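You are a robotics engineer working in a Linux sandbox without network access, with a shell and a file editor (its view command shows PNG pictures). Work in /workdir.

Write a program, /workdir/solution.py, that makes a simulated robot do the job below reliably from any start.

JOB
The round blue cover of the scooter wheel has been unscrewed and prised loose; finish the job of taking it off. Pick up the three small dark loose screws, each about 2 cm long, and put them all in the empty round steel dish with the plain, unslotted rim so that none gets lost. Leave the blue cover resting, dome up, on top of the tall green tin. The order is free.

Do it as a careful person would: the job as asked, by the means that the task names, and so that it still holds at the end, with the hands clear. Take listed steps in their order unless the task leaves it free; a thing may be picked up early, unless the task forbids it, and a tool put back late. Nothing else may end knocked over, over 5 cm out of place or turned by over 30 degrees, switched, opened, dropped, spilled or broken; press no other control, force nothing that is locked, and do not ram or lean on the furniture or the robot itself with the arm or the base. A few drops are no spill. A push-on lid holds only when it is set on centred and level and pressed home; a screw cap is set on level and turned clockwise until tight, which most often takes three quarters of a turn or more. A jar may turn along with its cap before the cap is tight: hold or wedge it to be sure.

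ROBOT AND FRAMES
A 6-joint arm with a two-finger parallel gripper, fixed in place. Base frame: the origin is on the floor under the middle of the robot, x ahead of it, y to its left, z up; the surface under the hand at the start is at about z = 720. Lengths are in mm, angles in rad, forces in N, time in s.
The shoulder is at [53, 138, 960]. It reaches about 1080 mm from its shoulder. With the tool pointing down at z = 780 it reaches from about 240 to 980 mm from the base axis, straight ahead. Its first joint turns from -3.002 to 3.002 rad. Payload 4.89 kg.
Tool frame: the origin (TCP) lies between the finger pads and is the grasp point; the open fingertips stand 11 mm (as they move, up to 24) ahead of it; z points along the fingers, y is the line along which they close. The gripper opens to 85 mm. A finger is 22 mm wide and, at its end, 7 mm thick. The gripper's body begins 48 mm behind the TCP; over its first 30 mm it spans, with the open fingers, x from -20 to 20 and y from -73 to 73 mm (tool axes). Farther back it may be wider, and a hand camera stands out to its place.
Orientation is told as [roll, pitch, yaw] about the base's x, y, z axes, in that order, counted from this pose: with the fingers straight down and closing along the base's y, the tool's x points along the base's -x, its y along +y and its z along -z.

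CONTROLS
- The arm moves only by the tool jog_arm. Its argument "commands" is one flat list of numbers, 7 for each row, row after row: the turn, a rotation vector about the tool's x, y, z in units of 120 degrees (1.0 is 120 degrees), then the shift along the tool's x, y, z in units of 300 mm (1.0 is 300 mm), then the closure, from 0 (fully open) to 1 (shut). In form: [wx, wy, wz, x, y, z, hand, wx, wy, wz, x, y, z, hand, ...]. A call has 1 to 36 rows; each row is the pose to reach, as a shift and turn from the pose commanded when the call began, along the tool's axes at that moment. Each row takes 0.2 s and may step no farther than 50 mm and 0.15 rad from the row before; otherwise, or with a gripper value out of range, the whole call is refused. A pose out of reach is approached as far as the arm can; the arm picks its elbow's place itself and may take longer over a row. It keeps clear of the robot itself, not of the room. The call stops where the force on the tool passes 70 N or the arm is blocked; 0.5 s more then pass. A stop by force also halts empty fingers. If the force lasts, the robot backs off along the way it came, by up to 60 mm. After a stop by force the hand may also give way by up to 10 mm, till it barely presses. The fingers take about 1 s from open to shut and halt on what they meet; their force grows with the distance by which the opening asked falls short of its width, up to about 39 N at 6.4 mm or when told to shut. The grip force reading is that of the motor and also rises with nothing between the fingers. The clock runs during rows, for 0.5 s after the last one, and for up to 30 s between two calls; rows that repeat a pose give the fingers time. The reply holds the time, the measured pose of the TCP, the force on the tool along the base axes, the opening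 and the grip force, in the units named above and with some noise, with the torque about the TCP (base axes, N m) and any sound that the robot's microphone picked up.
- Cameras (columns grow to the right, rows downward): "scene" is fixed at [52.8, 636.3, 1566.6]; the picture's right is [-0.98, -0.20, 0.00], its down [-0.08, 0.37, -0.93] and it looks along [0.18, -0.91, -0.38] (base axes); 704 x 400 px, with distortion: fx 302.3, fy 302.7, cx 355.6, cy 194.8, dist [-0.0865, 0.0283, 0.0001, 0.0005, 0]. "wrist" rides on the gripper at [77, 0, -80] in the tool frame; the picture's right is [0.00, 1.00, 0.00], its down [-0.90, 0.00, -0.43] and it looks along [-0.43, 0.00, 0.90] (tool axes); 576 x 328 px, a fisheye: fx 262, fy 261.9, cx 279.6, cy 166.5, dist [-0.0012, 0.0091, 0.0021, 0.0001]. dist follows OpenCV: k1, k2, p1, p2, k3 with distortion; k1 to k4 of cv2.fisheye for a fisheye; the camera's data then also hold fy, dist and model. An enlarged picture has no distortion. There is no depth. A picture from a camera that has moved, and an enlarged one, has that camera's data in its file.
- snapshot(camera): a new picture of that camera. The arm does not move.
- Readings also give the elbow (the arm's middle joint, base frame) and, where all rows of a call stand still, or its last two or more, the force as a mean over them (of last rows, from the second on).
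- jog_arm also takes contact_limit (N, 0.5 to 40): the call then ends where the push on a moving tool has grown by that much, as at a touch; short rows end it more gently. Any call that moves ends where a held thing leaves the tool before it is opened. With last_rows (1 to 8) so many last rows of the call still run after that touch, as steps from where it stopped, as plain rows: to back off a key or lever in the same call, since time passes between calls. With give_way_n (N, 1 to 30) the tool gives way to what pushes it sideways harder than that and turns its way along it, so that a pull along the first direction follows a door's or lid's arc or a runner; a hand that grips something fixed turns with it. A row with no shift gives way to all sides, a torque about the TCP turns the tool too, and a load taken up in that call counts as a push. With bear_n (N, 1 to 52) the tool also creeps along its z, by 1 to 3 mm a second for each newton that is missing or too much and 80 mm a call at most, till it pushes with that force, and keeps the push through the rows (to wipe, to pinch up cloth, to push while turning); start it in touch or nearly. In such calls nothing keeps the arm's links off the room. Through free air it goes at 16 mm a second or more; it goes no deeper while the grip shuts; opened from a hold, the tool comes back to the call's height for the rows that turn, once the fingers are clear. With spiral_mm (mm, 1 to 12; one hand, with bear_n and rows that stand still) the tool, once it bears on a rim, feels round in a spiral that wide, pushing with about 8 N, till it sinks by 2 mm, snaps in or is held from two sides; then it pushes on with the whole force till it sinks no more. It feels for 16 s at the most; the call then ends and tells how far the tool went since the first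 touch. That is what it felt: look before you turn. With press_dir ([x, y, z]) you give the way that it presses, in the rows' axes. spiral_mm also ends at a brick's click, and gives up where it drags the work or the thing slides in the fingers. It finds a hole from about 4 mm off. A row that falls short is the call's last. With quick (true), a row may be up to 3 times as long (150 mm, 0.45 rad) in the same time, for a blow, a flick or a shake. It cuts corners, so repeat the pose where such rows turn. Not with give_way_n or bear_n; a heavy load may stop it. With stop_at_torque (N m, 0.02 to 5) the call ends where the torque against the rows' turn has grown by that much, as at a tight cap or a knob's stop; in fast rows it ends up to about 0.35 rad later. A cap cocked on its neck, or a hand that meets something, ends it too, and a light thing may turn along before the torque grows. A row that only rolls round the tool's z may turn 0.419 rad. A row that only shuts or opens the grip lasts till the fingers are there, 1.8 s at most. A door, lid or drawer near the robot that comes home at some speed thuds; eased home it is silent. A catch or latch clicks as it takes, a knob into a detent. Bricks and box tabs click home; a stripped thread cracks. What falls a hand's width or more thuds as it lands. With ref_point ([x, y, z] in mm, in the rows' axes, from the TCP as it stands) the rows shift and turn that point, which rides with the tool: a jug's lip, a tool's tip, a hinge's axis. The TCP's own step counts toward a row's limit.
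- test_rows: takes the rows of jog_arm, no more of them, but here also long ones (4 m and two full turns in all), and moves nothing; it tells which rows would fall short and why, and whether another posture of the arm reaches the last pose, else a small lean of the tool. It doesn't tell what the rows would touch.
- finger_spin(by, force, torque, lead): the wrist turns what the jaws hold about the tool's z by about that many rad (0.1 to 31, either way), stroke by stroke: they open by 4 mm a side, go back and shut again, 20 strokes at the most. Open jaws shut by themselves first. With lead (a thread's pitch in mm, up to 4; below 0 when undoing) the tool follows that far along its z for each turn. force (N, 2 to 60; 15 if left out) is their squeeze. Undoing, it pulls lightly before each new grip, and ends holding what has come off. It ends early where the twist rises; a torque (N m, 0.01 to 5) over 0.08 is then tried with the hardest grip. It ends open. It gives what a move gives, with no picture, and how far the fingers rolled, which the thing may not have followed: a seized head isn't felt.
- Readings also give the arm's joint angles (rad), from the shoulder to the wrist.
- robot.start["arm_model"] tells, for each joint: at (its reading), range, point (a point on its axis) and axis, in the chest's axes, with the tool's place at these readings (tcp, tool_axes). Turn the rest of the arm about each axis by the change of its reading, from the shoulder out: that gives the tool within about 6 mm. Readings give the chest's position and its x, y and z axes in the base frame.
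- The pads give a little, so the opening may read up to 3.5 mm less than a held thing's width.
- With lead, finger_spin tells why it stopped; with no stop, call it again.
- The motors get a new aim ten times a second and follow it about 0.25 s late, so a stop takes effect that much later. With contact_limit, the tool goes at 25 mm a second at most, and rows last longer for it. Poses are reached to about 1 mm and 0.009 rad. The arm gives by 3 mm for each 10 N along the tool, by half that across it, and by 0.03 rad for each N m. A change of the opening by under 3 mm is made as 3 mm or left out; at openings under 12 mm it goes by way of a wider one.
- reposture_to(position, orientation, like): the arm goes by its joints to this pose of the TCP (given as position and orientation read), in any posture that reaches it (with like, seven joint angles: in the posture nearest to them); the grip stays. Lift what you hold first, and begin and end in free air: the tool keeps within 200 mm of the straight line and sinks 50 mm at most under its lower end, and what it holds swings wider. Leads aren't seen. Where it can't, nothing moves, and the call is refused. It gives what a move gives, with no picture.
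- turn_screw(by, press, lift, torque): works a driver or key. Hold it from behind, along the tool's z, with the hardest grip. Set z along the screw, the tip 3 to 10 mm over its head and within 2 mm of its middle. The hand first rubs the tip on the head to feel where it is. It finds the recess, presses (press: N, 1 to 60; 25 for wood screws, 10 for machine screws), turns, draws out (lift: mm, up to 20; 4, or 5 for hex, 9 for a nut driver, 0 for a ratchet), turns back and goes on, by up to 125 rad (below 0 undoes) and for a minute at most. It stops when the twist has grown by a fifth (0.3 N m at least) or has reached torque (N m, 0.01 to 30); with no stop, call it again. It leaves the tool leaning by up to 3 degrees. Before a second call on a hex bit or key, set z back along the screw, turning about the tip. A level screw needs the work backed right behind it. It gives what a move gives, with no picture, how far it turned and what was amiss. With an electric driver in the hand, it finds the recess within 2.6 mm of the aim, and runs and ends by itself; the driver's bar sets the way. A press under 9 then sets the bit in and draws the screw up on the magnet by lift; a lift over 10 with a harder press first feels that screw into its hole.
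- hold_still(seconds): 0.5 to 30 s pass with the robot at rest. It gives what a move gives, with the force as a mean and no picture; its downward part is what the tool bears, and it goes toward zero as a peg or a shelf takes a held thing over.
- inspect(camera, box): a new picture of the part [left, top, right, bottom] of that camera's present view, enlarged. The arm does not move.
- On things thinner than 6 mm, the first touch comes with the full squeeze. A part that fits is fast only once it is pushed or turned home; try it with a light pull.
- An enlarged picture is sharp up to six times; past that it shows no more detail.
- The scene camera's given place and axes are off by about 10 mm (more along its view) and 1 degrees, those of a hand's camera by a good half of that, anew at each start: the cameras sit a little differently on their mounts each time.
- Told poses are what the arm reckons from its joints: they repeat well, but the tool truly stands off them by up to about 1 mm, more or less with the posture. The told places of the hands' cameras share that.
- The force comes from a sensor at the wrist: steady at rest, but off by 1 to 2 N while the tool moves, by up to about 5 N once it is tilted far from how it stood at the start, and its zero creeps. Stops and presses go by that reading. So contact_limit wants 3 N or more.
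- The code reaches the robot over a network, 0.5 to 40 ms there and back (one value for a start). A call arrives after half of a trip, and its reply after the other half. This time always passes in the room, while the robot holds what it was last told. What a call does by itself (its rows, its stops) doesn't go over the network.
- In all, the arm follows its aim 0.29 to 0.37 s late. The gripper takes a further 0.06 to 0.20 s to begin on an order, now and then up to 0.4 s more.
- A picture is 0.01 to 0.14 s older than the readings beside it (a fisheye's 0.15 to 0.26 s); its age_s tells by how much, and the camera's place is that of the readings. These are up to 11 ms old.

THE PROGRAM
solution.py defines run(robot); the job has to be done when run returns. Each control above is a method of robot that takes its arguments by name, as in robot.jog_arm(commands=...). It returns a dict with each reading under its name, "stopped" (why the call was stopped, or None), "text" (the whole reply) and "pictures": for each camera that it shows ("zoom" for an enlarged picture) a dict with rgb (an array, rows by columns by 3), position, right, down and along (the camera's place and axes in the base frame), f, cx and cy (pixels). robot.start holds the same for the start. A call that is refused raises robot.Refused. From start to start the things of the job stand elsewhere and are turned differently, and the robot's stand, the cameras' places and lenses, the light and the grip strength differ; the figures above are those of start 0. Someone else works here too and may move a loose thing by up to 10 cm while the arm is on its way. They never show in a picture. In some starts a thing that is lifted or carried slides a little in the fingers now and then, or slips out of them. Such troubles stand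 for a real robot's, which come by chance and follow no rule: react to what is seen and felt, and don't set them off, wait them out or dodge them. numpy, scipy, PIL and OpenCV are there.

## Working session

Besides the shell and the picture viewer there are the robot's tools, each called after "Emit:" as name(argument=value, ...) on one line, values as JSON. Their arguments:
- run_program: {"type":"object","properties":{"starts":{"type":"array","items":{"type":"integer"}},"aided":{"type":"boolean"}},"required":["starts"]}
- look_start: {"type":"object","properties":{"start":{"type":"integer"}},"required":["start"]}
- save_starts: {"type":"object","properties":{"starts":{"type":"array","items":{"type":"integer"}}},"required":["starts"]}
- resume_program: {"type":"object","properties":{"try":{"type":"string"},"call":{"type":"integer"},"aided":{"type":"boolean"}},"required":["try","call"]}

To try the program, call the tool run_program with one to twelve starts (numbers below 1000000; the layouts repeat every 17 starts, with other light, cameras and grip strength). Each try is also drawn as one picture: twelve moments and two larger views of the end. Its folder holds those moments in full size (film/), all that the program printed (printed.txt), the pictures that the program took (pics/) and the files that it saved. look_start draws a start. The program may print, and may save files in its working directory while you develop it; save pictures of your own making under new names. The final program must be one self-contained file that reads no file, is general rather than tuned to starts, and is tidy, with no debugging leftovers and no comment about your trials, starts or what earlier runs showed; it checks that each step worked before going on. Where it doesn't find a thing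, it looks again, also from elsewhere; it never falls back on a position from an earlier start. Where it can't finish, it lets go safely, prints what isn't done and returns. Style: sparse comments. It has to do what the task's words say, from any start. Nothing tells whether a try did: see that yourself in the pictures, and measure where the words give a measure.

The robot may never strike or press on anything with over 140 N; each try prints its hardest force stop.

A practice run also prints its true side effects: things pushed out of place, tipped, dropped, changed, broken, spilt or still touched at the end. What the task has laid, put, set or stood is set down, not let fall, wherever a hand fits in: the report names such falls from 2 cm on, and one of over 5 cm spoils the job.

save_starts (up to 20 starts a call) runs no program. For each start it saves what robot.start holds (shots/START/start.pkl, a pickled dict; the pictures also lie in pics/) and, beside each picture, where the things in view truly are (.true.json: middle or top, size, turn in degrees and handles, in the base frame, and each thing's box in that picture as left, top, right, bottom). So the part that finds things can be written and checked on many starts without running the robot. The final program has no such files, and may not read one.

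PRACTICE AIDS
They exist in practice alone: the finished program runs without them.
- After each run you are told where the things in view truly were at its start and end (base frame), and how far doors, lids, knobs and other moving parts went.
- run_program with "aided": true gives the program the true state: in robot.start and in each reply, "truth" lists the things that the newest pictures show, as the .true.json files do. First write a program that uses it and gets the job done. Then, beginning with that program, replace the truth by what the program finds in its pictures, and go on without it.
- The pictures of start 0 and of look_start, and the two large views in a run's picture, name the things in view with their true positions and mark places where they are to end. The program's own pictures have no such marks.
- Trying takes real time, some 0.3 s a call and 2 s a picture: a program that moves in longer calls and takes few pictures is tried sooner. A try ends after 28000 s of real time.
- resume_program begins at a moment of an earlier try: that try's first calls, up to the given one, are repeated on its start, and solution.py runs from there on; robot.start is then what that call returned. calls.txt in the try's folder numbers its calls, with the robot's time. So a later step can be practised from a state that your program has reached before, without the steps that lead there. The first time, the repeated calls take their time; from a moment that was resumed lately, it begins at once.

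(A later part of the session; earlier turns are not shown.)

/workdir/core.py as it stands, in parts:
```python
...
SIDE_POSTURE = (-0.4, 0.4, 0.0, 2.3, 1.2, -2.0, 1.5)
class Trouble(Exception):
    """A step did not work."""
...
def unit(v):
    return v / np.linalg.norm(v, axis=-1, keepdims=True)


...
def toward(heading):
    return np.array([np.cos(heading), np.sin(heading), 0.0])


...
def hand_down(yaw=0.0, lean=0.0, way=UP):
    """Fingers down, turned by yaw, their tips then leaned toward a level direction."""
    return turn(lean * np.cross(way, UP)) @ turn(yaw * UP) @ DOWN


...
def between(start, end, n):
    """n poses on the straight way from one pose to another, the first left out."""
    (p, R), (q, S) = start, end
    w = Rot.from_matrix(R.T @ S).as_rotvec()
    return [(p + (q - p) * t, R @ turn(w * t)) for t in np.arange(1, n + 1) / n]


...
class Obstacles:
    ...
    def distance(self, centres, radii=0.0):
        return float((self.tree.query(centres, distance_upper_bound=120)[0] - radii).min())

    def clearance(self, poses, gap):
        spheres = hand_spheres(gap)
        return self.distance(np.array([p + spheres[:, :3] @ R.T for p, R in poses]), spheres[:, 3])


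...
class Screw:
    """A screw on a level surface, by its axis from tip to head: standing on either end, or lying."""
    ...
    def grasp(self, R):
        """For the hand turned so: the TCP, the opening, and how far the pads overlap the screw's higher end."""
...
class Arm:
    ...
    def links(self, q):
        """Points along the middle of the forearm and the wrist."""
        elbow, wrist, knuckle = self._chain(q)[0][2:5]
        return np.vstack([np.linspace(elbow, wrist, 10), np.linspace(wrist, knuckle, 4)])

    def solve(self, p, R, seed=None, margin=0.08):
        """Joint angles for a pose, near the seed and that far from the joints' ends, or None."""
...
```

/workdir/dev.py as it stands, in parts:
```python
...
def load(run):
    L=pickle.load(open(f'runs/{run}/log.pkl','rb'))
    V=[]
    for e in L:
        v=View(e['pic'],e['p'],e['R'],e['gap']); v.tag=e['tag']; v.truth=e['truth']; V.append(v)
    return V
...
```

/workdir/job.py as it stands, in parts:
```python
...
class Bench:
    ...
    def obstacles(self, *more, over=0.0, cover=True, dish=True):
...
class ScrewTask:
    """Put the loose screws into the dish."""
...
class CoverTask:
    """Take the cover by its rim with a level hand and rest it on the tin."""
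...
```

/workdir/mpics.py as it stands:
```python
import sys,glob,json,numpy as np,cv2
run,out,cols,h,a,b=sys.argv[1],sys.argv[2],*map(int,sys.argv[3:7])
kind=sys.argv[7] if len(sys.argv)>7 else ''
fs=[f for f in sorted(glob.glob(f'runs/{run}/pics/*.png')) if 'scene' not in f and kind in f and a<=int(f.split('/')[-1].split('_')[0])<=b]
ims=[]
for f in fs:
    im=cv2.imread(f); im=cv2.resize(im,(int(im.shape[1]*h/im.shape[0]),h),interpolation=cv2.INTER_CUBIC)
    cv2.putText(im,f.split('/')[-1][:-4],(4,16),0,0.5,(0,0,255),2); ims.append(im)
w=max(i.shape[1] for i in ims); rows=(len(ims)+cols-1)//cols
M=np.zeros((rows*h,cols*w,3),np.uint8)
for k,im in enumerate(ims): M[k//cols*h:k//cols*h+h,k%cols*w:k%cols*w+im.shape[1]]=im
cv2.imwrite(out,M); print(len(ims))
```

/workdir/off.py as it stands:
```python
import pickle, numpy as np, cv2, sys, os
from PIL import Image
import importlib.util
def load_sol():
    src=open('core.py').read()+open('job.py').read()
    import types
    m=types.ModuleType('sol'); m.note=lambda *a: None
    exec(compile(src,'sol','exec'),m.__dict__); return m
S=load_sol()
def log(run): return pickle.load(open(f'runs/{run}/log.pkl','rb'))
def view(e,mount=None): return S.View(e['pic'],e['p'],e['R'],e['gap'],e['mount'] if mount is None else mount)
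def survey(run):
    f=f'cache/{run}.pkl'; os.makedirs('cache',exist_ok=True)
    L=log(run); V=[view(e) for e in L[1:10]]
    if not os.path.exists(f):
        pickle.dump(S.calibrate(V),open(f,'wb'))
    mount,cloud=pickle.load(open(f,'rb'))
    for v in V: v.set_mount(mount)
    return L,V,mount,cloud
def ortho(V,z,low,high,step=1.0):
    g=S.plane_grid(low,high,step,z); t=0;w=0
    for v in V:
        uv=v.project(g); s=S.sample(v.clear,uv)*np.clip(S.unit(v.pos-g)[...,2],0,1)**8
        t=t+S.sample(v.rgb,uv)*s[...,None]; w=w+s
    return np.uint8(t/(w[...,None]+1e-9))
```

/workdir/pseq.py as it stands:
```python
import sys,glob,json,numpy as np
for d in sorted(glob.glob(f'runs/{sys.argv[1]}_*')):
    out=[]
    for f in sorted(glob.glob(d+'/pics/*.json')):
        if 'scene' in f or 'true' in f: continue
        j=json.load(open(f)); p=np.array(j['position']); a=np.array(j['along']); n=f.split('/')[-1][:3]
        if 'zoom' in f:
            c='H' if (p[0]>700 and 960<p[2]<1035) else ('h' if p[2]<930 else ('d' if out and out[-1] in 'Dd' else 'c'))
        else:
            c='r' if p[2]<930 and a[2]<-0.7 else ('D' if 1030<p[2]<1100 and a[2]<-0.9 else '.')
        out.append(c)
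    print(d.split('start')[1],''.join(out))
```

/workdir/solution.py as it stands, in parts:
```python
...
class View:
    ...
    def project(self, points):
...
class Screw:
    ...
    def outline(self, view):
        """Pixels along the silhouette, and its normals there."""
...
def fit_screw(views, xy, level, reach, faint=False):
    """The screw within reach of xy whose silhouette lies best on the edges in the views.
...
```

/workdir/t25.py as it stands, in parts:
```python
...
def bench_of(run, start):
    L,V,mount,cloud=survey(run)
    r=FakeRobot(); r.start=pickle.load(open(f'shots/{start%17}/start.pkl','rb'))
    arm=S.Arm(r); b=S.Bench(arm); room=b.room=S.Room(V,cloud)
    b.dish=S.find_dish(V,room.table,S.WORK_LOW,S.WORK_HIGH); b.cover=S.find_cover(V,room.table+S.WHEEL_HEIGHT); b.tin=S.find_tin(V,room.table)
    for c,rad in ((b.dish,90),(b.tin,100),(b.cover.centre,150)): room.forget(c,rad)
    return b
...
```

```bash
cd /workdir && cat > t40.py <<'E'
from t25 import *
np.set_printoptions(precision=2,suppress=True)
def plan(b,screw,leans):
    tall=b.obstacles(over=screw.level+36); res=[]
    for yaw in np.arange(-6,7)*np.pi/16:
        for lean in leans:
            R=S.hand_down(yaw,lean,S.toward(yaw)); p,gap,bite=screw.grasp(R)
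            r=tall.clearance(S.between((p-55*R[:,2],R),(p,R),8),gap)
            if bite>2 and r>2+7*lean: res.append((r,yaw,lean,gap,p,R))
    for r,yaw,lean,gap,p,R in sorted(res,key=lambda x:-x[0]):
        for roll in (2.7,-2.7):
            q=np.r_[S.SIDE_POSTURE[:6],roll]; ok=True
            for pt in (p,p-150*R[:,2],np.r_[(p-150*R[:,2])[:2],1040]):
                q=b.arm.solve(pt,R,q)
                if q is None or q[5]>-0.35 or tall.distance(b.arm.links(q))<62: ok=False;break
            if ok: return f'{yaw:.1f}/{lean}/{r:.0f}',q
    return ('hand' if not res else 'arm'),None
for run,st in (('044_start640032',640032),('040_start232',232),('040_start243',243)):
    b=bench_of(run,st); room=b.room; bd=room.surfaces[room.board]; print(run,round(room.edge),b.dish.round(),room.wheel.round())
    for y in (-170,-108,-30,60,160):
        edge=bd[abs(bd[:,1]-y)<10,0].min(); row=[]
        for d in (20,37,55,70,85):
            s,q=plan(b,S.Screw((edge+d,y),room.table,S.unit(S.toward(1.0)+0.192*S.UP)),(0.72,0.9,1.05)); row.append(s.ljust(14))
            if q is not None: last=q
        print(y,*row,last)
E
timeout 570 python3 t40.py
```

```text
044_start640032 827 [648.  -2. 720.] [ 623. -350.  720.]
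-170 -1.0/1.05/9    arm            arm            hand           hand           [-0.01  0.72  0.    0.98 -0.67 -2.37 -2.51]
-108 0.0/0.9/9      0.0/1.05/14    0.0/1.05/13    hand           hand           [-0.5   0.37  0.    1.5  -0.29 -1.14  2.88]
-30 0.6/0.9/10     0.4/1.05/16    hand           hand           hand           [-0.59  0.47  0.    1.38 -0.52 -0.77  2.51]
60 hand           hand           -0.4/1.05/9    hand           hand           [ 0.12  0.47  0.    1.34 -0.34 -2.01 -2.87]
160 -0.2/0.9/16    0.4/1.05/20    arm            hand           hand           [-0.22  0.36  0.    1.51 -0.31 -1.05  2.8 ]
040_start232 825 [736.  52. 720.] [ 621. -300.  720.]
-170 hand           hand           hand           hand           hand           [-0.22  0.36  0.    1.51 -0.31 -1.05  2.8 ]
-108 hand           hand           hand           hand           hand           [-0.22  0.36  0.    1.51 -0.31 -1.05  2.8 ]
-30 hand           hand           hand           hand           hand           [-0.22  0.36  0.    1.51 -0.31 -1.05  2.8 ]
60 hand           hand           hand           hand           hand           [-0.22  0.36  0.    1.51 -0.31 -1.05  2.8 ]
160 -0.4/0.9/16    -0.4/1.05/18   arm            hand           hand           [ 0.31  0.55  0.    1.23 -0.44 -2.17 -2.74]
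040_start243 876 [782.   0. 720.] [ 670. -351.  720.]
-170 hand           hand           hand           hand           hand           [ 0.31  0.55  0.    1.23 -0.44 -2.17 -2.74]
-108 0.0/0.9/8      hand           hand           hand           hand           [-0.45  0.5   0.    1.25 -0.55 -1.22  2.85]
-30 hand           hand           hand           hand           hand           [-0.45  0.5   0.    1.25 -0.55 -1.22  2.85]
60 hand           hand           hand           hand           hand           [-0.45  0.5   0.    1.25 -0.55 -1.22  2.85]
160 -0.2/0.9/24    -0.4/1.05/15   arm            hand           hand           [ 0.29  0.66  0.    1.05 -0.5  -2.15 -2.76]
```

```bash
cd /workdir && cp final_v3.py solution.py && cmp solution.py runs/043_start640032/solution.py && echo same && grep -n -i -E "note\(|truth|pickle|open\(|imwrite|start [0-9]|trial" solution.py; grep -n "#" solution.py | grep -v -- "-----"
```

```text
same
20:# Round things as (radius, height) profiles, in mm.
30:# The cover is pinched at this radius and height, with the fingers sloped like its flange.
34:# High enough for a cover that sags in the fingers to clear the tin.
37:# Viewpoints over the bench: TCP, then yaw, pitch and roll of the hand.
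49:# Stands for close views: the swing round the place and the hand's lean.
373:        # Matches by likeness alone count only next to matched features.
375:        # What lies beyond the surveyed area counts as tall.
1012:        # A fallen screw may be hidden under the dish's rim.
1097:        # A screw that does not show here has been moved, unless the dish or a tool hides it.
```

Emit:
run_program(starts=[770101,770102,770103,770104,770105,770106,770107,770108,770109,770110,770111,770112])

```text
start 770101: the program ran to its end; ended at 221 s after 115 calls; force stops 0; side effects: none; picture: runs/048_start770101/film.png
truly, at the start (base frame, mm): cover screw middle [863.0, 184.0, 860.0], turned -118.0 degrees; steel parts dish middle [569.0, 51.0, 741.0], turned 177.0 degrees; cover screw middle [900.0, 47.0, 860.0], turned 107.0 degrees; cover screw middle [859.0, 134.0, 860.0], turned -165.0 degrees; wheel cover middle [500.0, -290.0, 824.0], turned -90.0 degrees; grease tin middle [511.0, -729.0, 809.0], turned 96.0 degrees; scooter wheel middle [620.0, -350.0, 767.0], turned -90.0 degrees; screwdriver middle [874.0, -185.0, 865.0], turned 6.0 degrees
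truly, at the end (base frame, mm): cover screw middle [544.0, 33.0, 744.0], turned 178.0 degrees; steel parts dish middle [569.0, 51.0, 741.0], turned 177.0 degrees; cover screw middle [599.0, 52.0, 744.0], turned 110.0 degrees; cover screw middle [559.0, 79.0, 744.0], turned -164.0 degrees; wheel cover middle [511.0, -729.0, 901.0], turned -90.0 degrees; grease tin middle [511.0, -729.0, 809.0], turned 96.0 degrees; scooter wheel middle [620.0, -350.0, 767.0], turned -90.0 degrees
Done: the screws are in the dish and the cover rests on the tin.

start 770102: the program ran to its end; ended at 228 s after 115 calls; force stops 0; side effects: none; picture: runs/048_start770102/film.png
truly, at the start (base frame, mm): cover screw middle [849.0, 143.0, 860.0], turned 157.0 degrees; steel parts dish middle [578.0, -19.0, 741.0], turned 87.0 degrees; cover screw middle [915.0, 138.0, 860.0], turned 74.0 degrees; cover screw middle [906.0, -40.0, 860.0], turned -39.0 degrees; wheel cover middle [500.0, -290.0, 824.0], turned -90.0 degrees; grease tin middle [549.0, -753.0, 809.0], turned -1.0 degrees
truly, at the end (base frame, mm): cover screw middle [607.0, -21.0, 744.0], turned 145.0 degrees; steel parts dish middle [578.0, -19.0, 741.0], turned 87.0 degrees; cover screw middle [568.0, 9.0, 744.0], turned 65.0 degrees; cover screw middle [553.0, -38.0, 744.0], turned -40.0 degrees; wheel cover middle [548.0, -754.0, 901.0], turned -89.0 degrees; grease tin middle [549.0, -753.0, 809.0], turned -1.0 degrees; scooter wheel middle [620.0, -350.0, 767.0], turned -90.0 degrees
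truly, parts that move: wheel axle turns from 0 (shut) to 360 (open) degrees: 0 at the start, 0 to 0 on the way, 0 at the end
Done: the screws are in the dish and the cover rests on the tin.

start 770103: the program ran to its end; ended at 225 s after 125 calls; force stops 0; side effects: none; picture: runs/048_start770103/film.png
truly, at the start (base frame, mm): cover screw middle [910.0, -73.0, 860.0], turned -88.0 degrees; steel parts dish middle [741.0, -1.0, 741.0], turned 24.0 degrees; cover screw middle [881.0, -69.0, 860.0], turned -123.0 degrees; wheel cover middle [500.0, -340.0, 824.0], turned -90.0 degrees; grease tin middle [505.0, -755.0, 809.0], turned -92.0 degrees; screwdriver middle [874.0, -235.0, 865.0], turned 6.0 degrees; scooter wheel middle [620.0, -400.0, 767.0], turned -90.0 degrees
truly, at the end (base frame, mm): cover screw middle [772.0, -2.0, 744.0], turned -83.0 degrees; steel parts dish middle [741.0, -1.0, 741.0], turned 24.0 degrees; cover screw middle [717.0, -19.0, 744.0], turned -118.0 degrees; cover screw middle [732.0, 28.0, 744.0], turned -103.0 degrees; wheel cover middle [505.0, -757.0, 901.0], turned -90.0 degrees; grease tin middle [505.0, -755.0, 809.0], turned -92.0 degrees; scooter wheel middle [620.0, -400.0, 767.0], turned -90.0 degrees
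Done: the screws are in the dish and the cover rests on the tin.

start 770104: the program ran to its end; ended at 216 s after 117 calls; force stops 0; side effects: none; picture: runs/048_start770104/film.png
truly, at the start (base frame, mm): steel parts dish middle [739.0, 76.0, 741.0], turned -174.0 degrees; cover screw middle [901.0, 51.0, 860.0], turned 117.0 degrees; wheel cover middle [500.0, -290.0, 824.0], turned -90.0 degrees; grease tin middle [507.0, -672.0, 809.0], turned 179.0 degrees
truly, at the end (base frame, mm): cover screw middle [714.0, 59.0, 744.0], turned 155.0 degrees; steel parts dish middle [739.0, 76.0, 741.0], turned -174.0 degrees; cover screw middle [729.0, 106.0, 744.0], turned 118.0 degrees; cover screw middle [769.0, 76.0, 744.0], turned -14.0 degrees; wheel cover middle [503.0, -680.0, 902.0], turned -90.0 degrees; grease tin middle [507.0, -672.0, 809.0], turned 179.0 degrees; scooter wheel middle [620.0, -350.0, 767.0], turned -90.0 degrees
truly, parts that move: wheel axle turns from 0 (shut) to 360 (open) degrees: 0 at the start, 0 to 0 on the way, 0 at the end
Done: the screws are in the dish and the cover rests on the tin.

start 770105: the program ran to its end; ended at 270 s after 147 calls; force stops 0; side effects: none; picture: runs/048_start770105/film.png
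truly, at the start (base frame, mm): steel parts dish middle [783.0, 1.0, 741.0], turned -69.0 degrees; cover screw middle [896.0, 76.0, 860.0], turned -46.0 degrees; wheel cover middle [550.0, -290.0, 824.0], turned -90.0 degrees; grease tin middle [568.0, -685.0, 809.0], turned -2.0 degrees
truly, at the end (base frame, mm): cover screw middle [773.0, 27.0, 744.0], turned -158.0 degrees; steel parts dish middle [783.0, 1.0, 741.0], turned -69.0 degrees; cover screw middle [760.0, -18.0, 739.0], turned -68.0 degrees; cover screw middle [812.0, 0.0, 744.0], turned -50.0 degrees; wheel cover middle [568.0, -686.0, 901.0], turned -87.0 degrees; grease tin middle [568.0, -685.0, 809.0], turned -2.0 degrees; scooter wheel middle [670.0, -350.0, 767.0], turned -90.0 degrees
truly, parts that move: wheel axle turns from 0 (shut) to 360 (open) degrees: 0 at the start, 0 to 0 on the way, 0 at the end
Done: the screws are in the dish and the cover rests on the tin.

start 770106: the program ran to its end; ended at 269 s after 146 calls; force stops 0; side effects: none; picture: runs/048_start770106/film.png
truly, at the start (base frame, mm): cover screw middle [909.0, 101.0, 860.0], turned 148.0 degrees; steel parts dish middle [535.0, 33.0, 741.0], turned 78.0 degrees; cover screw middle [834.0, 120.0, 860.0], turned -133.0 degrees; cover screw middle [855.0, 72.0, 860.0], turned 110.0 degrees; wheel cover middle [500.0, -340.0, 824.0], turned -90.0 degrees; grease tin middle [550.0, -750.0, 809.0], turned -90.0 degrees; spark plug middle [791.0, 251.0, 926.0], turned -90.0 degrees
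truly, at the end (base frame, mm): cover screw middle [525.0, 61.0, 744.0], turned 143.0 degrees; steel parts dish middle [535.0, 33.0, 741.0], turned 78.0 degrees; cover screw middle [532.0, 18.0, 739.0], turned -125.0 degrees; cover screw middle [567.0, 32.0, 744.0], turned 108.0 degrees; wheel cover middle [550.0, -753.0, 901.0], turned -87.0 degrees; grease tin middle [550.0, -750.0, 809.0], turned -90.0 degrees; scooter wheel middle [620.0, -400.0, 767.0], turned -90.0 degrees
Done: the screws are in the dish and the cover rests on the tin.

start 770107: the program ran to its end; ended at 838 s after 403 calls; force stops 0; side effects: none; picture: runs/048_start770107/film.png
truly, at the start (base frame, mm): cover screw middle [953.0, -94.0, 860.0], turned -115.0 degrees; steel parts dish middle [694.0, -67.0, 741.0], turned 4.0 degrees; cover screw middle [978.0, 95.0, 860.0], turned 61.0 degrees; cover screw middle [919.0, -74.0, 860.0], turned -176.0 degrees; wheel cover middle [550.0, -340.0, 824.0], turned -90.0 degrees; grease tin middle [578.0, -715.0, 809.0], turned 92.0 degrees; spark plug middle [841.0, 251.0, 926.0], turned -90.0 degrees
truly, at the end (base frame, mm): steel parts dish middle [652.0, -66.0, 741.0], turned 5.0 degrees; cover screw middle [681.0, -67.0, 744.0], turned 46.0 degrees; cover screw middle [641.0, -38.0, 744.0], turned -176.0 degrees; wheel cover middle [585.0, -720.0, 902.0], turned -88.0 degrees; grease tin middle [578.0, -715.0, 809.0], turned 93.0 degrees; scooter wheel middle [670.0, -400.0, 767.0], turned -90.0 degrees
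truly, parts that move: wheel axle turns from 0 (shut) to 360 (open) degrees: 0 at the start, 0 to 0 on the way, 0 at the end
Gave up a step: no other loose screw was found.
Not done: only 2 of 3 screws are in the dish.

start 770108: the program ran to its end; ended at 216 s after 116 calls; force stops 0; side effects: none; picture: runs/048_start770108/film.png
truly, at the start (base frame, mm): cover screw middle [923.0, 130.0, 860.0], turned 16.0 degrees; steel parts dish middle [793.0, 65.0, 741.0], turned 161.0 degrees; cover screw middle [893.0, 161.0, 860.0], turned -134.0 degrees; wheel cover middle [550.0, -290.0, 824.0], turned -90.0 degrees; grease tin middle [554.0, -713.0, 809.0], turned -10.0 degrees; spark plug middle [841.0, 301.0, 926.0], turned -90.0 degrees; old engine middle [886.0, 494.0, 852.0], turned -90.0 degrees
truly, at the end (base frame, mm): cover screw middle [783.0, 94.0, 744.0], turned 14.0 degrees; steel parts dish middle [793.0, 65.0, 741.0], turned 161.0 degrees; cover screw middle [767.0, 48.0, 744.0], turned -139.0 degrees; cover screw middle [824.0, 65.0, 744.0], turned 175.0 degrees; wheel cover middle [564.0, -727.0, 903.0], turned -86.0 degrees; grease tin middle [554.0, -713.0, 809.0], turned -10.0 degrees; scooter wheel middle [670.0, -350.0, 767.0], turned -90.0 degrees
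Done: the screws are in the dish and the cover rests on the tin.

start 770109: the program ran to its end; ended at 221 s after 117 calls; force stops 0; side effects: none; picture: runs/048_start770109/film.png
truly, at the start (base frame, mm): steel parts dish middle [710.0, -62.0, 741.0], turned -7.0 degrees; cover screw middle [800.0, -80.0, 860.0], turned -145.0 degrees; wheel cover middle [450.0, -340.0, 824.0], turned -90.0 degrees; grease tin middle [498.0, -768.0, 809.0], turned 177.0 degrees; screwdriver middle [824.0, -235.0, 865.0], turned 6.0 degrees; scooter wheel middle [570.0, -400.0, 767.0], turned -90.0 degrees
truly, at the end (base frame, mm): cover screw middle [700.0, -34.0, 744.0], turned 7.0 degrees; steel parts dish middle [710.0, -62.0, 741.0], turned -7.0 degrees; cover screw middle [685.0, -80.0, 744.0], turned -155.0 degrees; cover screw middle [741.0, -63.0, 744.0], turned 73.0 degrees; wheel cover middle [497.0, -770.0, 901.0], turned -87.0 degrees; grease tin middle [498.0, -768.0, 809.0], turned 177.0 degrees; scooter wheel middle [570.0, -400.0, 767.0], turned -90.0 degrees
Done: the screws are in the dish and the cover rests on the tin.

start 770110: the program ran to its end; ended at 222 s after 116 calls; force stops 0; side effects: none; picture: runs/048_start770110/film.png
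truly, at the start (base frame, mm): cover screw middle [891.0, -72.0, 860.0], turned -30.0 degrees; steel parts dish middle [621.0, -19.0, 741.0], turned 167.0 degrees; cover screw middle [892.0, 63.0, 860.0], turned -13.0 degrees; cover screw middle [950.0, 112.0, 860.0], turned -120.0 degrees; wheel cover middle [550.0, -340.0, 824.0], turned -90.0 degrees; grease tin middle [578.0, -764.0, 809.0], turned -160.0 degrees; scooter wheel middle [670.0, -400.0, 767.0], turned -90.0 degrees
truly, at the end (base frame, mm): cover screw middle [612.0, 9.0, 744.0], turned -39.0 degrees; steel parts dish middle [621.0, -19.0, 741.0], turned 167.0 degrees; cover screw middle [596.0, -38.0, 744.0], turned -18.0 degrees; cover screw middle [650.0, -20.0, 744.0], turned -155.0 degrees; wheel cover middle [578.0, -765.0, 901.0], turned -90.0 degrees; grease tin middle [578.0, -764.0, 809.0], turned -160.0 degrees; scooter wheel middle [670.0, -400.0, 767.0], turned -90.0 degrees
Done: the screws are in the dish and the cover rests on the tin.

start 770111: the program ran to its end; ended at 258 s after 135 calls; force stops 0; side effects: none; picture: runs/048_start770111/film.png
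truly, at the start (base frame, mm): steel parts dish middle [737.0, 51.0, 741.0], turned -180.0 degrees; cover screw middle [854.0, 145.0, 860.0], turned -171.0 degrees; wheel cover middle [500.0, -240.0, 824.0], turned -90.0 degrees; grease tin middle [521.0, -637.0, 809.0], turned 37.0 degrees; scooter wheel middle [620.0, -300.0, 767.0], turned -90.0 degrees
truly, at the end (base frame, mm): cover screw middle [727.0, 78.0, 744.0], turned 10.0 degrees; steel parts dish middle [737.0, 51.0, 741.0], turned -180.0 degrees; cover screw middle [736.0, 36.0, 739.0], turned -89.0 degrees; cover screw middle [766.0, 50.0, 744.0], turned 27.0 degrees; wheel cover middle [521.0, -640.0, 901.0], turned -90.0 degrees; grease tin middle [521.0, -637.0, 809.0], turned 37.0 degrees; scooter wheel middle [620.0, -300.0, 767.0], turned -90.0 degrees
Done: the screws are in the dish and the cover rests on the tin.

start 770112: the program ran to its end; ended at 226 s after 115 calls; force stops 0; side effects: none; picture: runs/048_start770112/film.png
truly, at the start (base frame, mm): cover screw middle [863.0, 38.0, 860.0], turned 97.0 degrees; steel parts dish middle [740.0, 63.0, 741.0], turned 117.0 degrees; cover screw middle [842.0, 147.0, 860.0], turned 163.0 degrees; wheel cover middle [500.0, -290.0, 824.0], turned -90.0 degrees; grease tin middle [513.0, -722.0, 809.0], turned 12.0 degrees; spark plug middle [791.0, 301.0, 926.0], turned -90.0 degrees
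truly, at the end (base frame, mm): cover screw middle [771.0, 63.0, 744.0], turned 100.0 degrees; steel parts dish middle [740.0, 63.0, 741.0], turned 117.0 degrees; cover screw middle [731.0, 92.0, 744.0], turned 170.0 degrees; cover screw middle [716.0, 44.0, 744.0], turned -91.0 degrees; wheel cover middle [519.0, -733.0, 902.0], turned -91.0 degrees; grease tin middle [513.0, -722.0, 809.0], turned 12.0 degrees; scooter wheel middle [620.0, -350.0, 767.0], turned -90.0 degrees
truly, parts that move: wheel axle turns from 0 (shut) to 360 (open) degrees: 0 at the start, 0 to 0 on the way, 0 at the end
Done: the screws are in the dish and the cover rests on the tin.
```

```bash
cd /workdir && python3 pseq.py 048; sed -n 19,100p runs/048_start770107/calls.txt | awk '{printf "%s:%s%s ", $1,$2,substr($4,1,1)}'; echo; ls runs/048_start770107/pics | grep png | grep -v scene | tr '\n' ' ' | sed 's/.png//g;s/_wrist/w/g;s/_zoom/z/g'; python3 mpics.py 048_start770107 v/a.png 6 210 24 160 zoom
```

```text
770101 ..........ccHrDdddHrDdddHrDd.....
770102 ..........ccHrDdddHrDdddHrDd.....
770103 ..........ccHrDddHccHrDd...ccHrDd.....
770104 ..........ccHrDdddHrDdddHrDd.....
770105 ..........ccHrDdddHrDddd...ccHccc...ccHrDd.....
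770106 ..........cHccHrDd...ccHrDdddH...ccHrDd.....
770107 ..........ccHccHrDdddHrDd...cccccc...ccc...HHc....D.cccccc.D.HHHHcHHH.D.ccccccHH....D.D..D...DD...Dd.Dd.D.ccc...ccc...ccc.D..D.ccccc.D.ccHHHHHc.D....D.cccccc.D.cccDD..........
770108 ..........ccHrDdddHrDdddHrDd.....
770109 ..........ccHrDdddHrDdddHrDd.....
770110 ..........ccHrDdddHrDdddHrDd.....
770111 ..........ccHccHrDdddHrDd...ccHrDd.....
770112 ..........ccHrDdddHrDdddHrDd.....
19:24.9s 20:50.6j 21:53.1j 22:53.1i 23:56.6j 24:56.6i 25:59.8j 26:62.0j 27:62.0i 28:63.7j 29:66.2j 30:66.2i 31:69.7j 32:69.7i 33:73.9j 34:76.2j 35:76.2i 36:79.7j 37:81.1j 38:82.9j 39:86.1j 40:87.8j 41:87.8s 42:89.2j 43:91.0j 44:92.2j 45:94.4j 46:96.2j 47:98.1j 48:98.1s 49:99.4j 50:99.4i 51:101.1j 52:103.6j 53:103.6i 54:107.1j 55:107.1i 56:111.8j 57:114.0j 58:114.0i 59:117.5j 60:118.9j 61:120.7j 62:123.7j 63:125.3j 64:125.3s 65:126.7j 66:128.6j 67:129.8j 68:132.0j 69:133.8j 70:135.5j 71:135.5s 72:136.8j 73:136.8i 74:138.8j 75:141.2j 76:141.2s 77:144.7j 78:144.7s 79:147.0j 80:147.0s 81:153.7j 82:153.7i 83:157.2j 84:157.2i 85:161.7j 86:164.8j 87:164.8i 88:168.2j 89:169.8j 90:172.0j 91:173.8j 92:175.5j 93:177.2j 94:177.2i 95:180.7j 96:180.7i 97:183.5j 98:183.5i 99:186.3j 100:186.3s 
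000w 003w 006w 008w 011w 013w 016w 018w 020w 023w 027z 030z 034z 037z 040z 044z 051w 060w 063z 066z 069z 073z 080w 089w 091z 094w 097w 099w 102z 104z 108z 116z 118z 121z 123w 125w 127w 130z 132z 134z 136w 139w 141w 143z 146z 148z 150w 152w 155w 157w 159w 162w 164z 166z 169z 171z 173z 175z 178w 180w 182w 185z 187z 189z 191z 193z 196z 198z 200z 202w 205w 207w 209z 211z 214z 216z 218z 220z 222z 224z 227w 229w 231w 233w 236w 238w 240w 242w 245w 247w 249w 251w 253w 256w 258w 260w 262w 264w 266w 268z 272w 280w 282z 284w 286w 289w 291z 293z 295z 297w 299w 302w 304z 306z 308z 310w 312w 314w 317z 319z 321z 323w 325w 327w 329w 332w 334w 336z 338z 340z 342z 344z 346w 349w 351w 353z 355z 357z 359z 361z 364z 366z 368z 370w 372w 374w 376w 378w 380w 383w 385w 387z 389z 391z 393z 395z 398z 400w 403w 405w 407z 409z 411z 413w 415w 417w 419w 422w 424w 426w 431w 433w 441w 450w 452w 23
```

View /workdir/v/a.png

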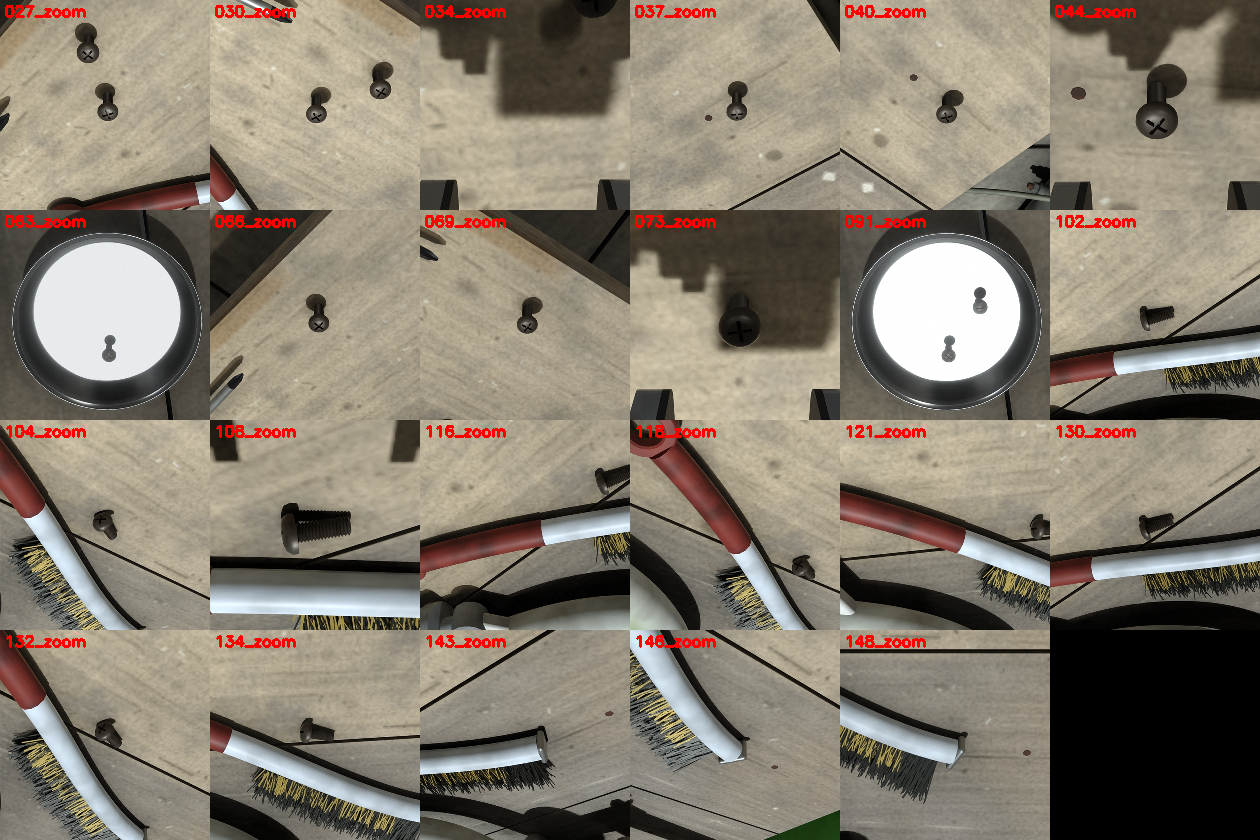

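```bash
cd /workdir && python3 - <<'E'
import pickle,numpy as np
print(770107%17)
s=pickle.load(open(f'shots/{770107%17}/start.pkl','rb'))
m={k:np.array(v).tolist() for k,v in s['arm_model'].items()}
open('foot_resume.py','w').write(f'''
_MODEL = {m!r}
_run2 = run
_sinit = ScrewTask.__init__
def _sinit2(self, bench):
    _sinit(self, bench); self.carried = self.stored = 2
ScrewTask.__init__ = _sinit2
CoverTask.run = lambda self: None
_count = [0]
_next = ScrewTask.next_screw
def _limited(self):
    if len(_LOG) > 60: raise Trouble('test ends')
    return _next(self)
ScrewTask.next_screw = _limited
ScrewTask.search_spots = (lambda f: lambda self: f(self)[:4])(ScrewTask.search_spots)
ScrewTask.shift_dish = lambda self, place: False
def run(robot):
    s = robot.start
    if 'arm_model' not in s:
        s['arm_model'] = _MODEL
    robot.jog_arm(commands=[0, 0, 0, 0, 0, -0.1, 0] * 6)
    r = robot.jog_arm(commands=[0, 0, 0, 0, 0, 0, 0])
    s.update({{k: v for k, v in r.items() if k != 'pictures'}})
    s['pictures'] = robot.snapshot(camera='wrist')['pictures']
    _run2(robot)
''')
E
cat core.py job.py foot.py foot_resume.py > solution.py && python3 -c "import solution"; sed -n '/def look_closely/,/def shift_dish/p' job.py
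```

```text
7
    def look_closely(self, screw):
        """The screw as enlarged views from different sides show it, and those views."""
        views = []
        for stands in (FRONT_STANDS, TOP_STANDS) if screw.level == self.room.board else (TOP_STANDS, FRONT_STANDS):
            views += [self.arm.zoom(screw.centre, 60) for stand in stands
                      if self.bench.aim_at(screw.centre, 270.0, *stand)]
            seen = self.refit(screw, views, 8.0)
            if not 0.3 < seen.score < SURE_SCORE:
                break
        note('confirm', screw.centre, screw.score, seen.centre, 'LSI'[round(seen.axis[2])], seen.score)
        return seen, views

    def next_screw(self):
        """A screw outside the dish with close views of it; the search widens until one is found."""
        bench = self.bench
        for spot in [None] + self.search_spots():
            if spot is not None:
                on_board = spot[2] == self.room.board
                views = bench.views_of(spot, 300.0, FRONT_STANDS + ((0.0, 0.15),) if on_board else TOP_STANDS)
                self.list_screws(views, spot[2], spot[:2] - 230, spot[:2] + 230, 0.45 if on_board else 0.36)
            while bench.screws:
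                screw, views = self.look_closely(bench.screws.pop(0))
                fallen = screw.level == self.room.table and any(apart(screw.centre, p) < 150 for p in self.leads)
                if screw.score > (LIKELY_SCORE if fallen else SURE_SCORE):
                    return screw, views
                if screw.score > 0.3:
                    self.doubtful.append(screw)
        # A fallen screw may be hidden under the dish's rim.
        if self.leads and self.shift_dish(bench.dish + (100, 0, 0)):
            return self.next_screw()
        raise Trouble('no other loose screw was found')

    def shift_dish(self, place):
```

Emit:
resume_program(try="048_start770107", call=93, aided=true)

```text
start 770107: the program ran to its end; ended at 348 s after 81 calls; force stops 0; side effects: none; picture: runs/049_start770107/film.png
truly, at the start (base frame, mm): cover screw middle [953.0, -94.0, 860.0], turned -115.0 degrees; steel parts dish middle [694.0, -67.0, 741.0], turned 4.0 degrees; cover screw middle [978.0, 95.0, 860.0], turned 61.0 degrees; cover screw middle [919.0, -74.0, 860.0], turned -176.0 degrees; wheel cover middle [550.0, -340.0, 824.0], turned -90.0 degrees; grease tin middle [578.0, -715.0, 809.0], turned 92.0 degrees; spark plug middle [841.0, 251.0, 926.0], turned -90.0 degrees
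truly, at the end (base frame, mm): steel parts dish middle [694.0, -67.0, 741.0], turned 4.0 degrees; cover screw middle [723.0, -68.0, 744.0], turned 46.0 degrees; cover screw middle [682.0, -39.0, 744.0], turned -176.0 degrees; wheel cover middle [550.0, -340.0, 824.0], turned -90.0 degrees; grease tin middle [578.0, -715.0, 809.0], turned 92.0 degrees; spark plug middle [841.0, 251.0, 926.0], turned -90.0 degrees; scooter wheel middle [670.0, -400.0, 767.0], turned -90.0 degrees
truly, parts that move: wheel axle turns from 0 (shut) to 360 (open) degrees: 0 at the start, 0 to 0 on the way, 0 at the end
Gave up a step: no other loose screw was found.
Not done: only 2 of 3 screws are in the dish.
Not done: the cover is not resting on the green tin.
```

Emit:
resume_program(try="048_start770107", call=80, aided=true)

```text
start 770107: the program ran to its end; ended at 247 s after 56 calls; force stops 0; side effects: none; picture: runs/050_start770107/film.png
truly, at the start (base frame, mm): cover screw middle [953.0, -94.0, 860.0], turned -115.0 degrees; steel parts dish middle [694.0, -67.0, 741.0], turned 4.0 degrees; cover screw middle [978.0, 95.0, 860.0], turned 61.0 degrees; cover screw middle [919.0, -74.0, 860.0], turned -176.0 degrees; wheel cover middle [550.0, -340.0, 824.0], turned -90.0 degrees; grease tin middle [578.0, -715.0, 809.0], turned 92.0 degrees; spark plug middle [841.0, 251.0, 926.0], turned -90.0 degrees
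truly, at the end (base frame, mm): cover screw middle [671.0, -84.0, 739.0], turned -172.0 degrees; steel parts dish middle [694.0, -67.0, 741.0], turned 4.0 degrees; cover screw middle [723.0, -68.0, 744.0], turned 46.0 degrees; cover screw middle [682.0, -39.0, 744.0], turned -176.0 degrees; wheel cover middle [550.0, -340.0, 824.0], turned -90.0 degrees; grease tin middle [578.0, -715.0, 809.0], turned 92.0 degrees; spark plug middle [841.0, 251.0, 926.0], turned -90.0 degrees; screwdriver middle [924.0, -235.0, 865.0], turned 6.0 degrees; scooter wheel middle [670.0, -400.0, 767.0], turned -90.0 degrees
truly, parts that move: wheel axle turns from 0 (shut) to 360 (open) degrees: 0 at the start, 0 to 0 on the way, 0 at the end
Not done: the cover is not resting on the green tin.
```

```bash
cd /workdir && cp final_v3.py solution.py; for r in 049 050; do echo == $r; cut -c1-220 runs/${r}_start770107/notes.txt; done
```

```text
== 049
 181.3 #0 short [962.4 -28.6 1100.0] [961.6 -28.6 1060.9] None [0.100 0.000 -0.300]
 205.6 #9 room [-6.2 -1.0 13.5 -0.0 -0.0 0.0] 720.22 850.12 [670.4 -400.8 720.2] 482.73 1627
 205.6 #9 dish [694.0 -68.0] 0.94
 205.6 #9 blue [549.9 -341.2 814.2 -2.3 1.7] (775, 7, 9)
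 205.6 #9 green [577.2 -716.5] (268, 3, 9)
 205.6 #9 screws 850.12 (([1048.0 -53.8], 0.56))
 235.7 #12 confirm [1048.0 -53.8 854.7] 0.56 [1046.3 -52.8 854.7] L 0.50
 244.4 #15 screws 850.12 ()
 256.3 #18 screws 850.12 (([1040.3 -111.5], 0.49))
 269.9 #21 confirm [1040.3 -111.5 854.7] 0.49 [1036.4 -110.5 854.7] L 0.36
 280.8 #24 screws 720.22 (([544.0 -269.2], 0.47))
 296.4 #27 confirm [544.0 -269.2 724.8] 0.47 [549.4 -270.7 730.2] S 0.20
 304.9 #29 screws 720.22 (([812.2 -253.0], 0.42), ([690.3 -199.8], 0.38), ([584.6 -32.5], 0.36))
 320.9 #32 confirm [812.2 -253.0 724.8] 0.42 [807.0 -246.5 724.8] L 0.27
 334.2 #35 confirm [690.3 -199.8 724.8] 0.38 [684.1 -205.4 724.8] L 0.23
 347.9 #38 confirm [584.6 -32.5 724.8] 0.36 [583.1 -34.7 724.8] L 0.27
 347.9 #38 cpu 43.46
== 050
 174.4 #9 room [-5.4 -0.7 14.0 -0.0 -0.0 0.0] 718.88 849.00 [668.8 -400.5 718.9] 482.18 1551
 174.4 #9 dish [694.0 -68.0] 0.93
 174.4 #9 blue [549.6 -341.0 813.8 -2.1 1.8] (775, 7, 9)
 174.4 #9 green [576.9 -716.5] (242, 3, 9)
 174.4 #9 screws 849.00 (([1038.8 -61.2], 0.64))
 201.8 #11 confirm [1038.8 -61.2 853.6] 0.64 [1038.7 -60.4 853.6] L 0.65
 201.8 #11 grasp [1034.7 -58.0 875.8] [0.453 -0.261 -0.853] [0.500 0.866 0.000] (36.60, 3.67) inf 7.00
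 210.1 #12 hover 0.69
 215.0 #12 closed [1036.6 -59.2 853.6] -2.36 0.61 [0.418 -0.880 0.976] 20.50
 216.8 #12 release [677.7 -49.2 761.7] [0.000 0.000 -1.000] 17.11
 223.1 #13 dish [692.0 -68.0] 0.51
 225.5 #13 short [677.7 -49.2 761.7] [677.7 -49.5 778.3] stopped in row 3: the force on the tool changed by as much as was asked; th [0.300 -0.400 0.700]
 225.5 #13 set down False [0.0 -0.3 16.6] 19.80
 229.2 #14 dish [692.0 -68.0] 0.83
 230.6 #15 screws 732.88 (([722.8 -69.5], 0.81), ([682.1 -40.0], 0.77))
 230.6 #15 release [675.7 -84.5 761.7] [0.000 0.000 -1.000] 14.34
 235.4 #16 dish [692.0 -68.0] 0.55
 238.6 #16 set down True [-0.265 -0.214 0.622] 19.80
 245.3 #17 dish [692.0 -68.0] 0.83
 246.7 #18 screws 732.88 (([722.8 -69.5], 0.81), ([682.1 -40.0], 0.77), ([669.0 -84.8], 0.61))
 246.7 #18 stored 3 3
 246.7 #18 cpu 29.89
```

```bash
cd /workdir && cmp solution.py final_v3.py && echo clean; cat > t41.py <<'E'
from off import *
import sys
L=log('049_start770107')
for i in (10,11,12):
    print(i,[ (t['centre'],t['yaw'],t['tilt'],t['foot_top_z']) for t in L[i]['truth'] or [] if t['name']=='cover screw' and t['centre'][2]>800])
V=[view(L[i]) for i in (10,11,12)]
def draw(v,screw,col):
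    im=v.rgb.copy(); pts,_=screw.outline(v)
    c=v.project(screw.centre); k=4
    x0,y0=int(c[0]-90),int(c[1]-90); im=cv2.resize(im[max(y0,0):y0+180,max(x0,0):x0+180],None,fx=k*0.6,fy=k*0.6,interpolation=cv2.INTER_CUBIC)
    im=np.uint8(255*(im/255.)**0.7)
    for p in pts: cv2.circle(im,(int((p[0]-max(x0,0)+.5)*k*.6),int((p[1]-max(y0,0)+.5)*k*.6)),1,col,-1)
    return im
rows=[]
for faint in (False,True):
    s=S.fit_screw(V,(1048,-53.8),850.12,8.0,faint); print(faint,s.centre,s.heading,s.score,[round(S.fit_screw([v],s.centre,850.12,3.0,faint).score,2) for v in V])
    rows.append(np.hstack([draw(v,s,(255,0,0)) for v in V]))
for dz in (-4,-3,-2,-1,0,1,2):
    s=S.fit_screw(V,(1048,-53.8),850.12+dz,8.0); print(dz,s.centre.round(1),round(s.heading,2),round(s.score,2))
Image.fromarray(np.vstack(rows)).save('v/a.png')
E
python3 t41.py
```

```text
clean
10 [([1049.0, -52.0, 855.0], 167.0, 79, [844.0, 865.0])]
11 [([1049.0, -52.0, 855.0], 167.0, 79, [844.0, 865.0])]
12 [([1049.0, -52.0, 855.0], 167.0, 79, [844.0, 865.0])]
False [1046.25  -52.8   854.72] -2.0943951023931957 0.4951608148812466 [0.58, 0.55, 0.6]
True [1049.05  -53.15  854.72] -2.0193951023931955 0.5884808322776556 [0.62, 0.61, 0.61]
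-4 [1048.4  -52.6  850.7] -2.02 0.54
-3 [1047.7  -52.6  851.7] -2.02 0.55
-2 [1047.6  -52.6  852.7] -2.09 0.57
-1 [1046.8  -52.4  853.7] -2.02 0.53
0 [1046.2  -52.8  854.7] -2.09 0.5
1 [1046.4  -53.   855.7] -2.02 0.46
2 [1044.4  -54.   856.7] -2.09 0.39
```

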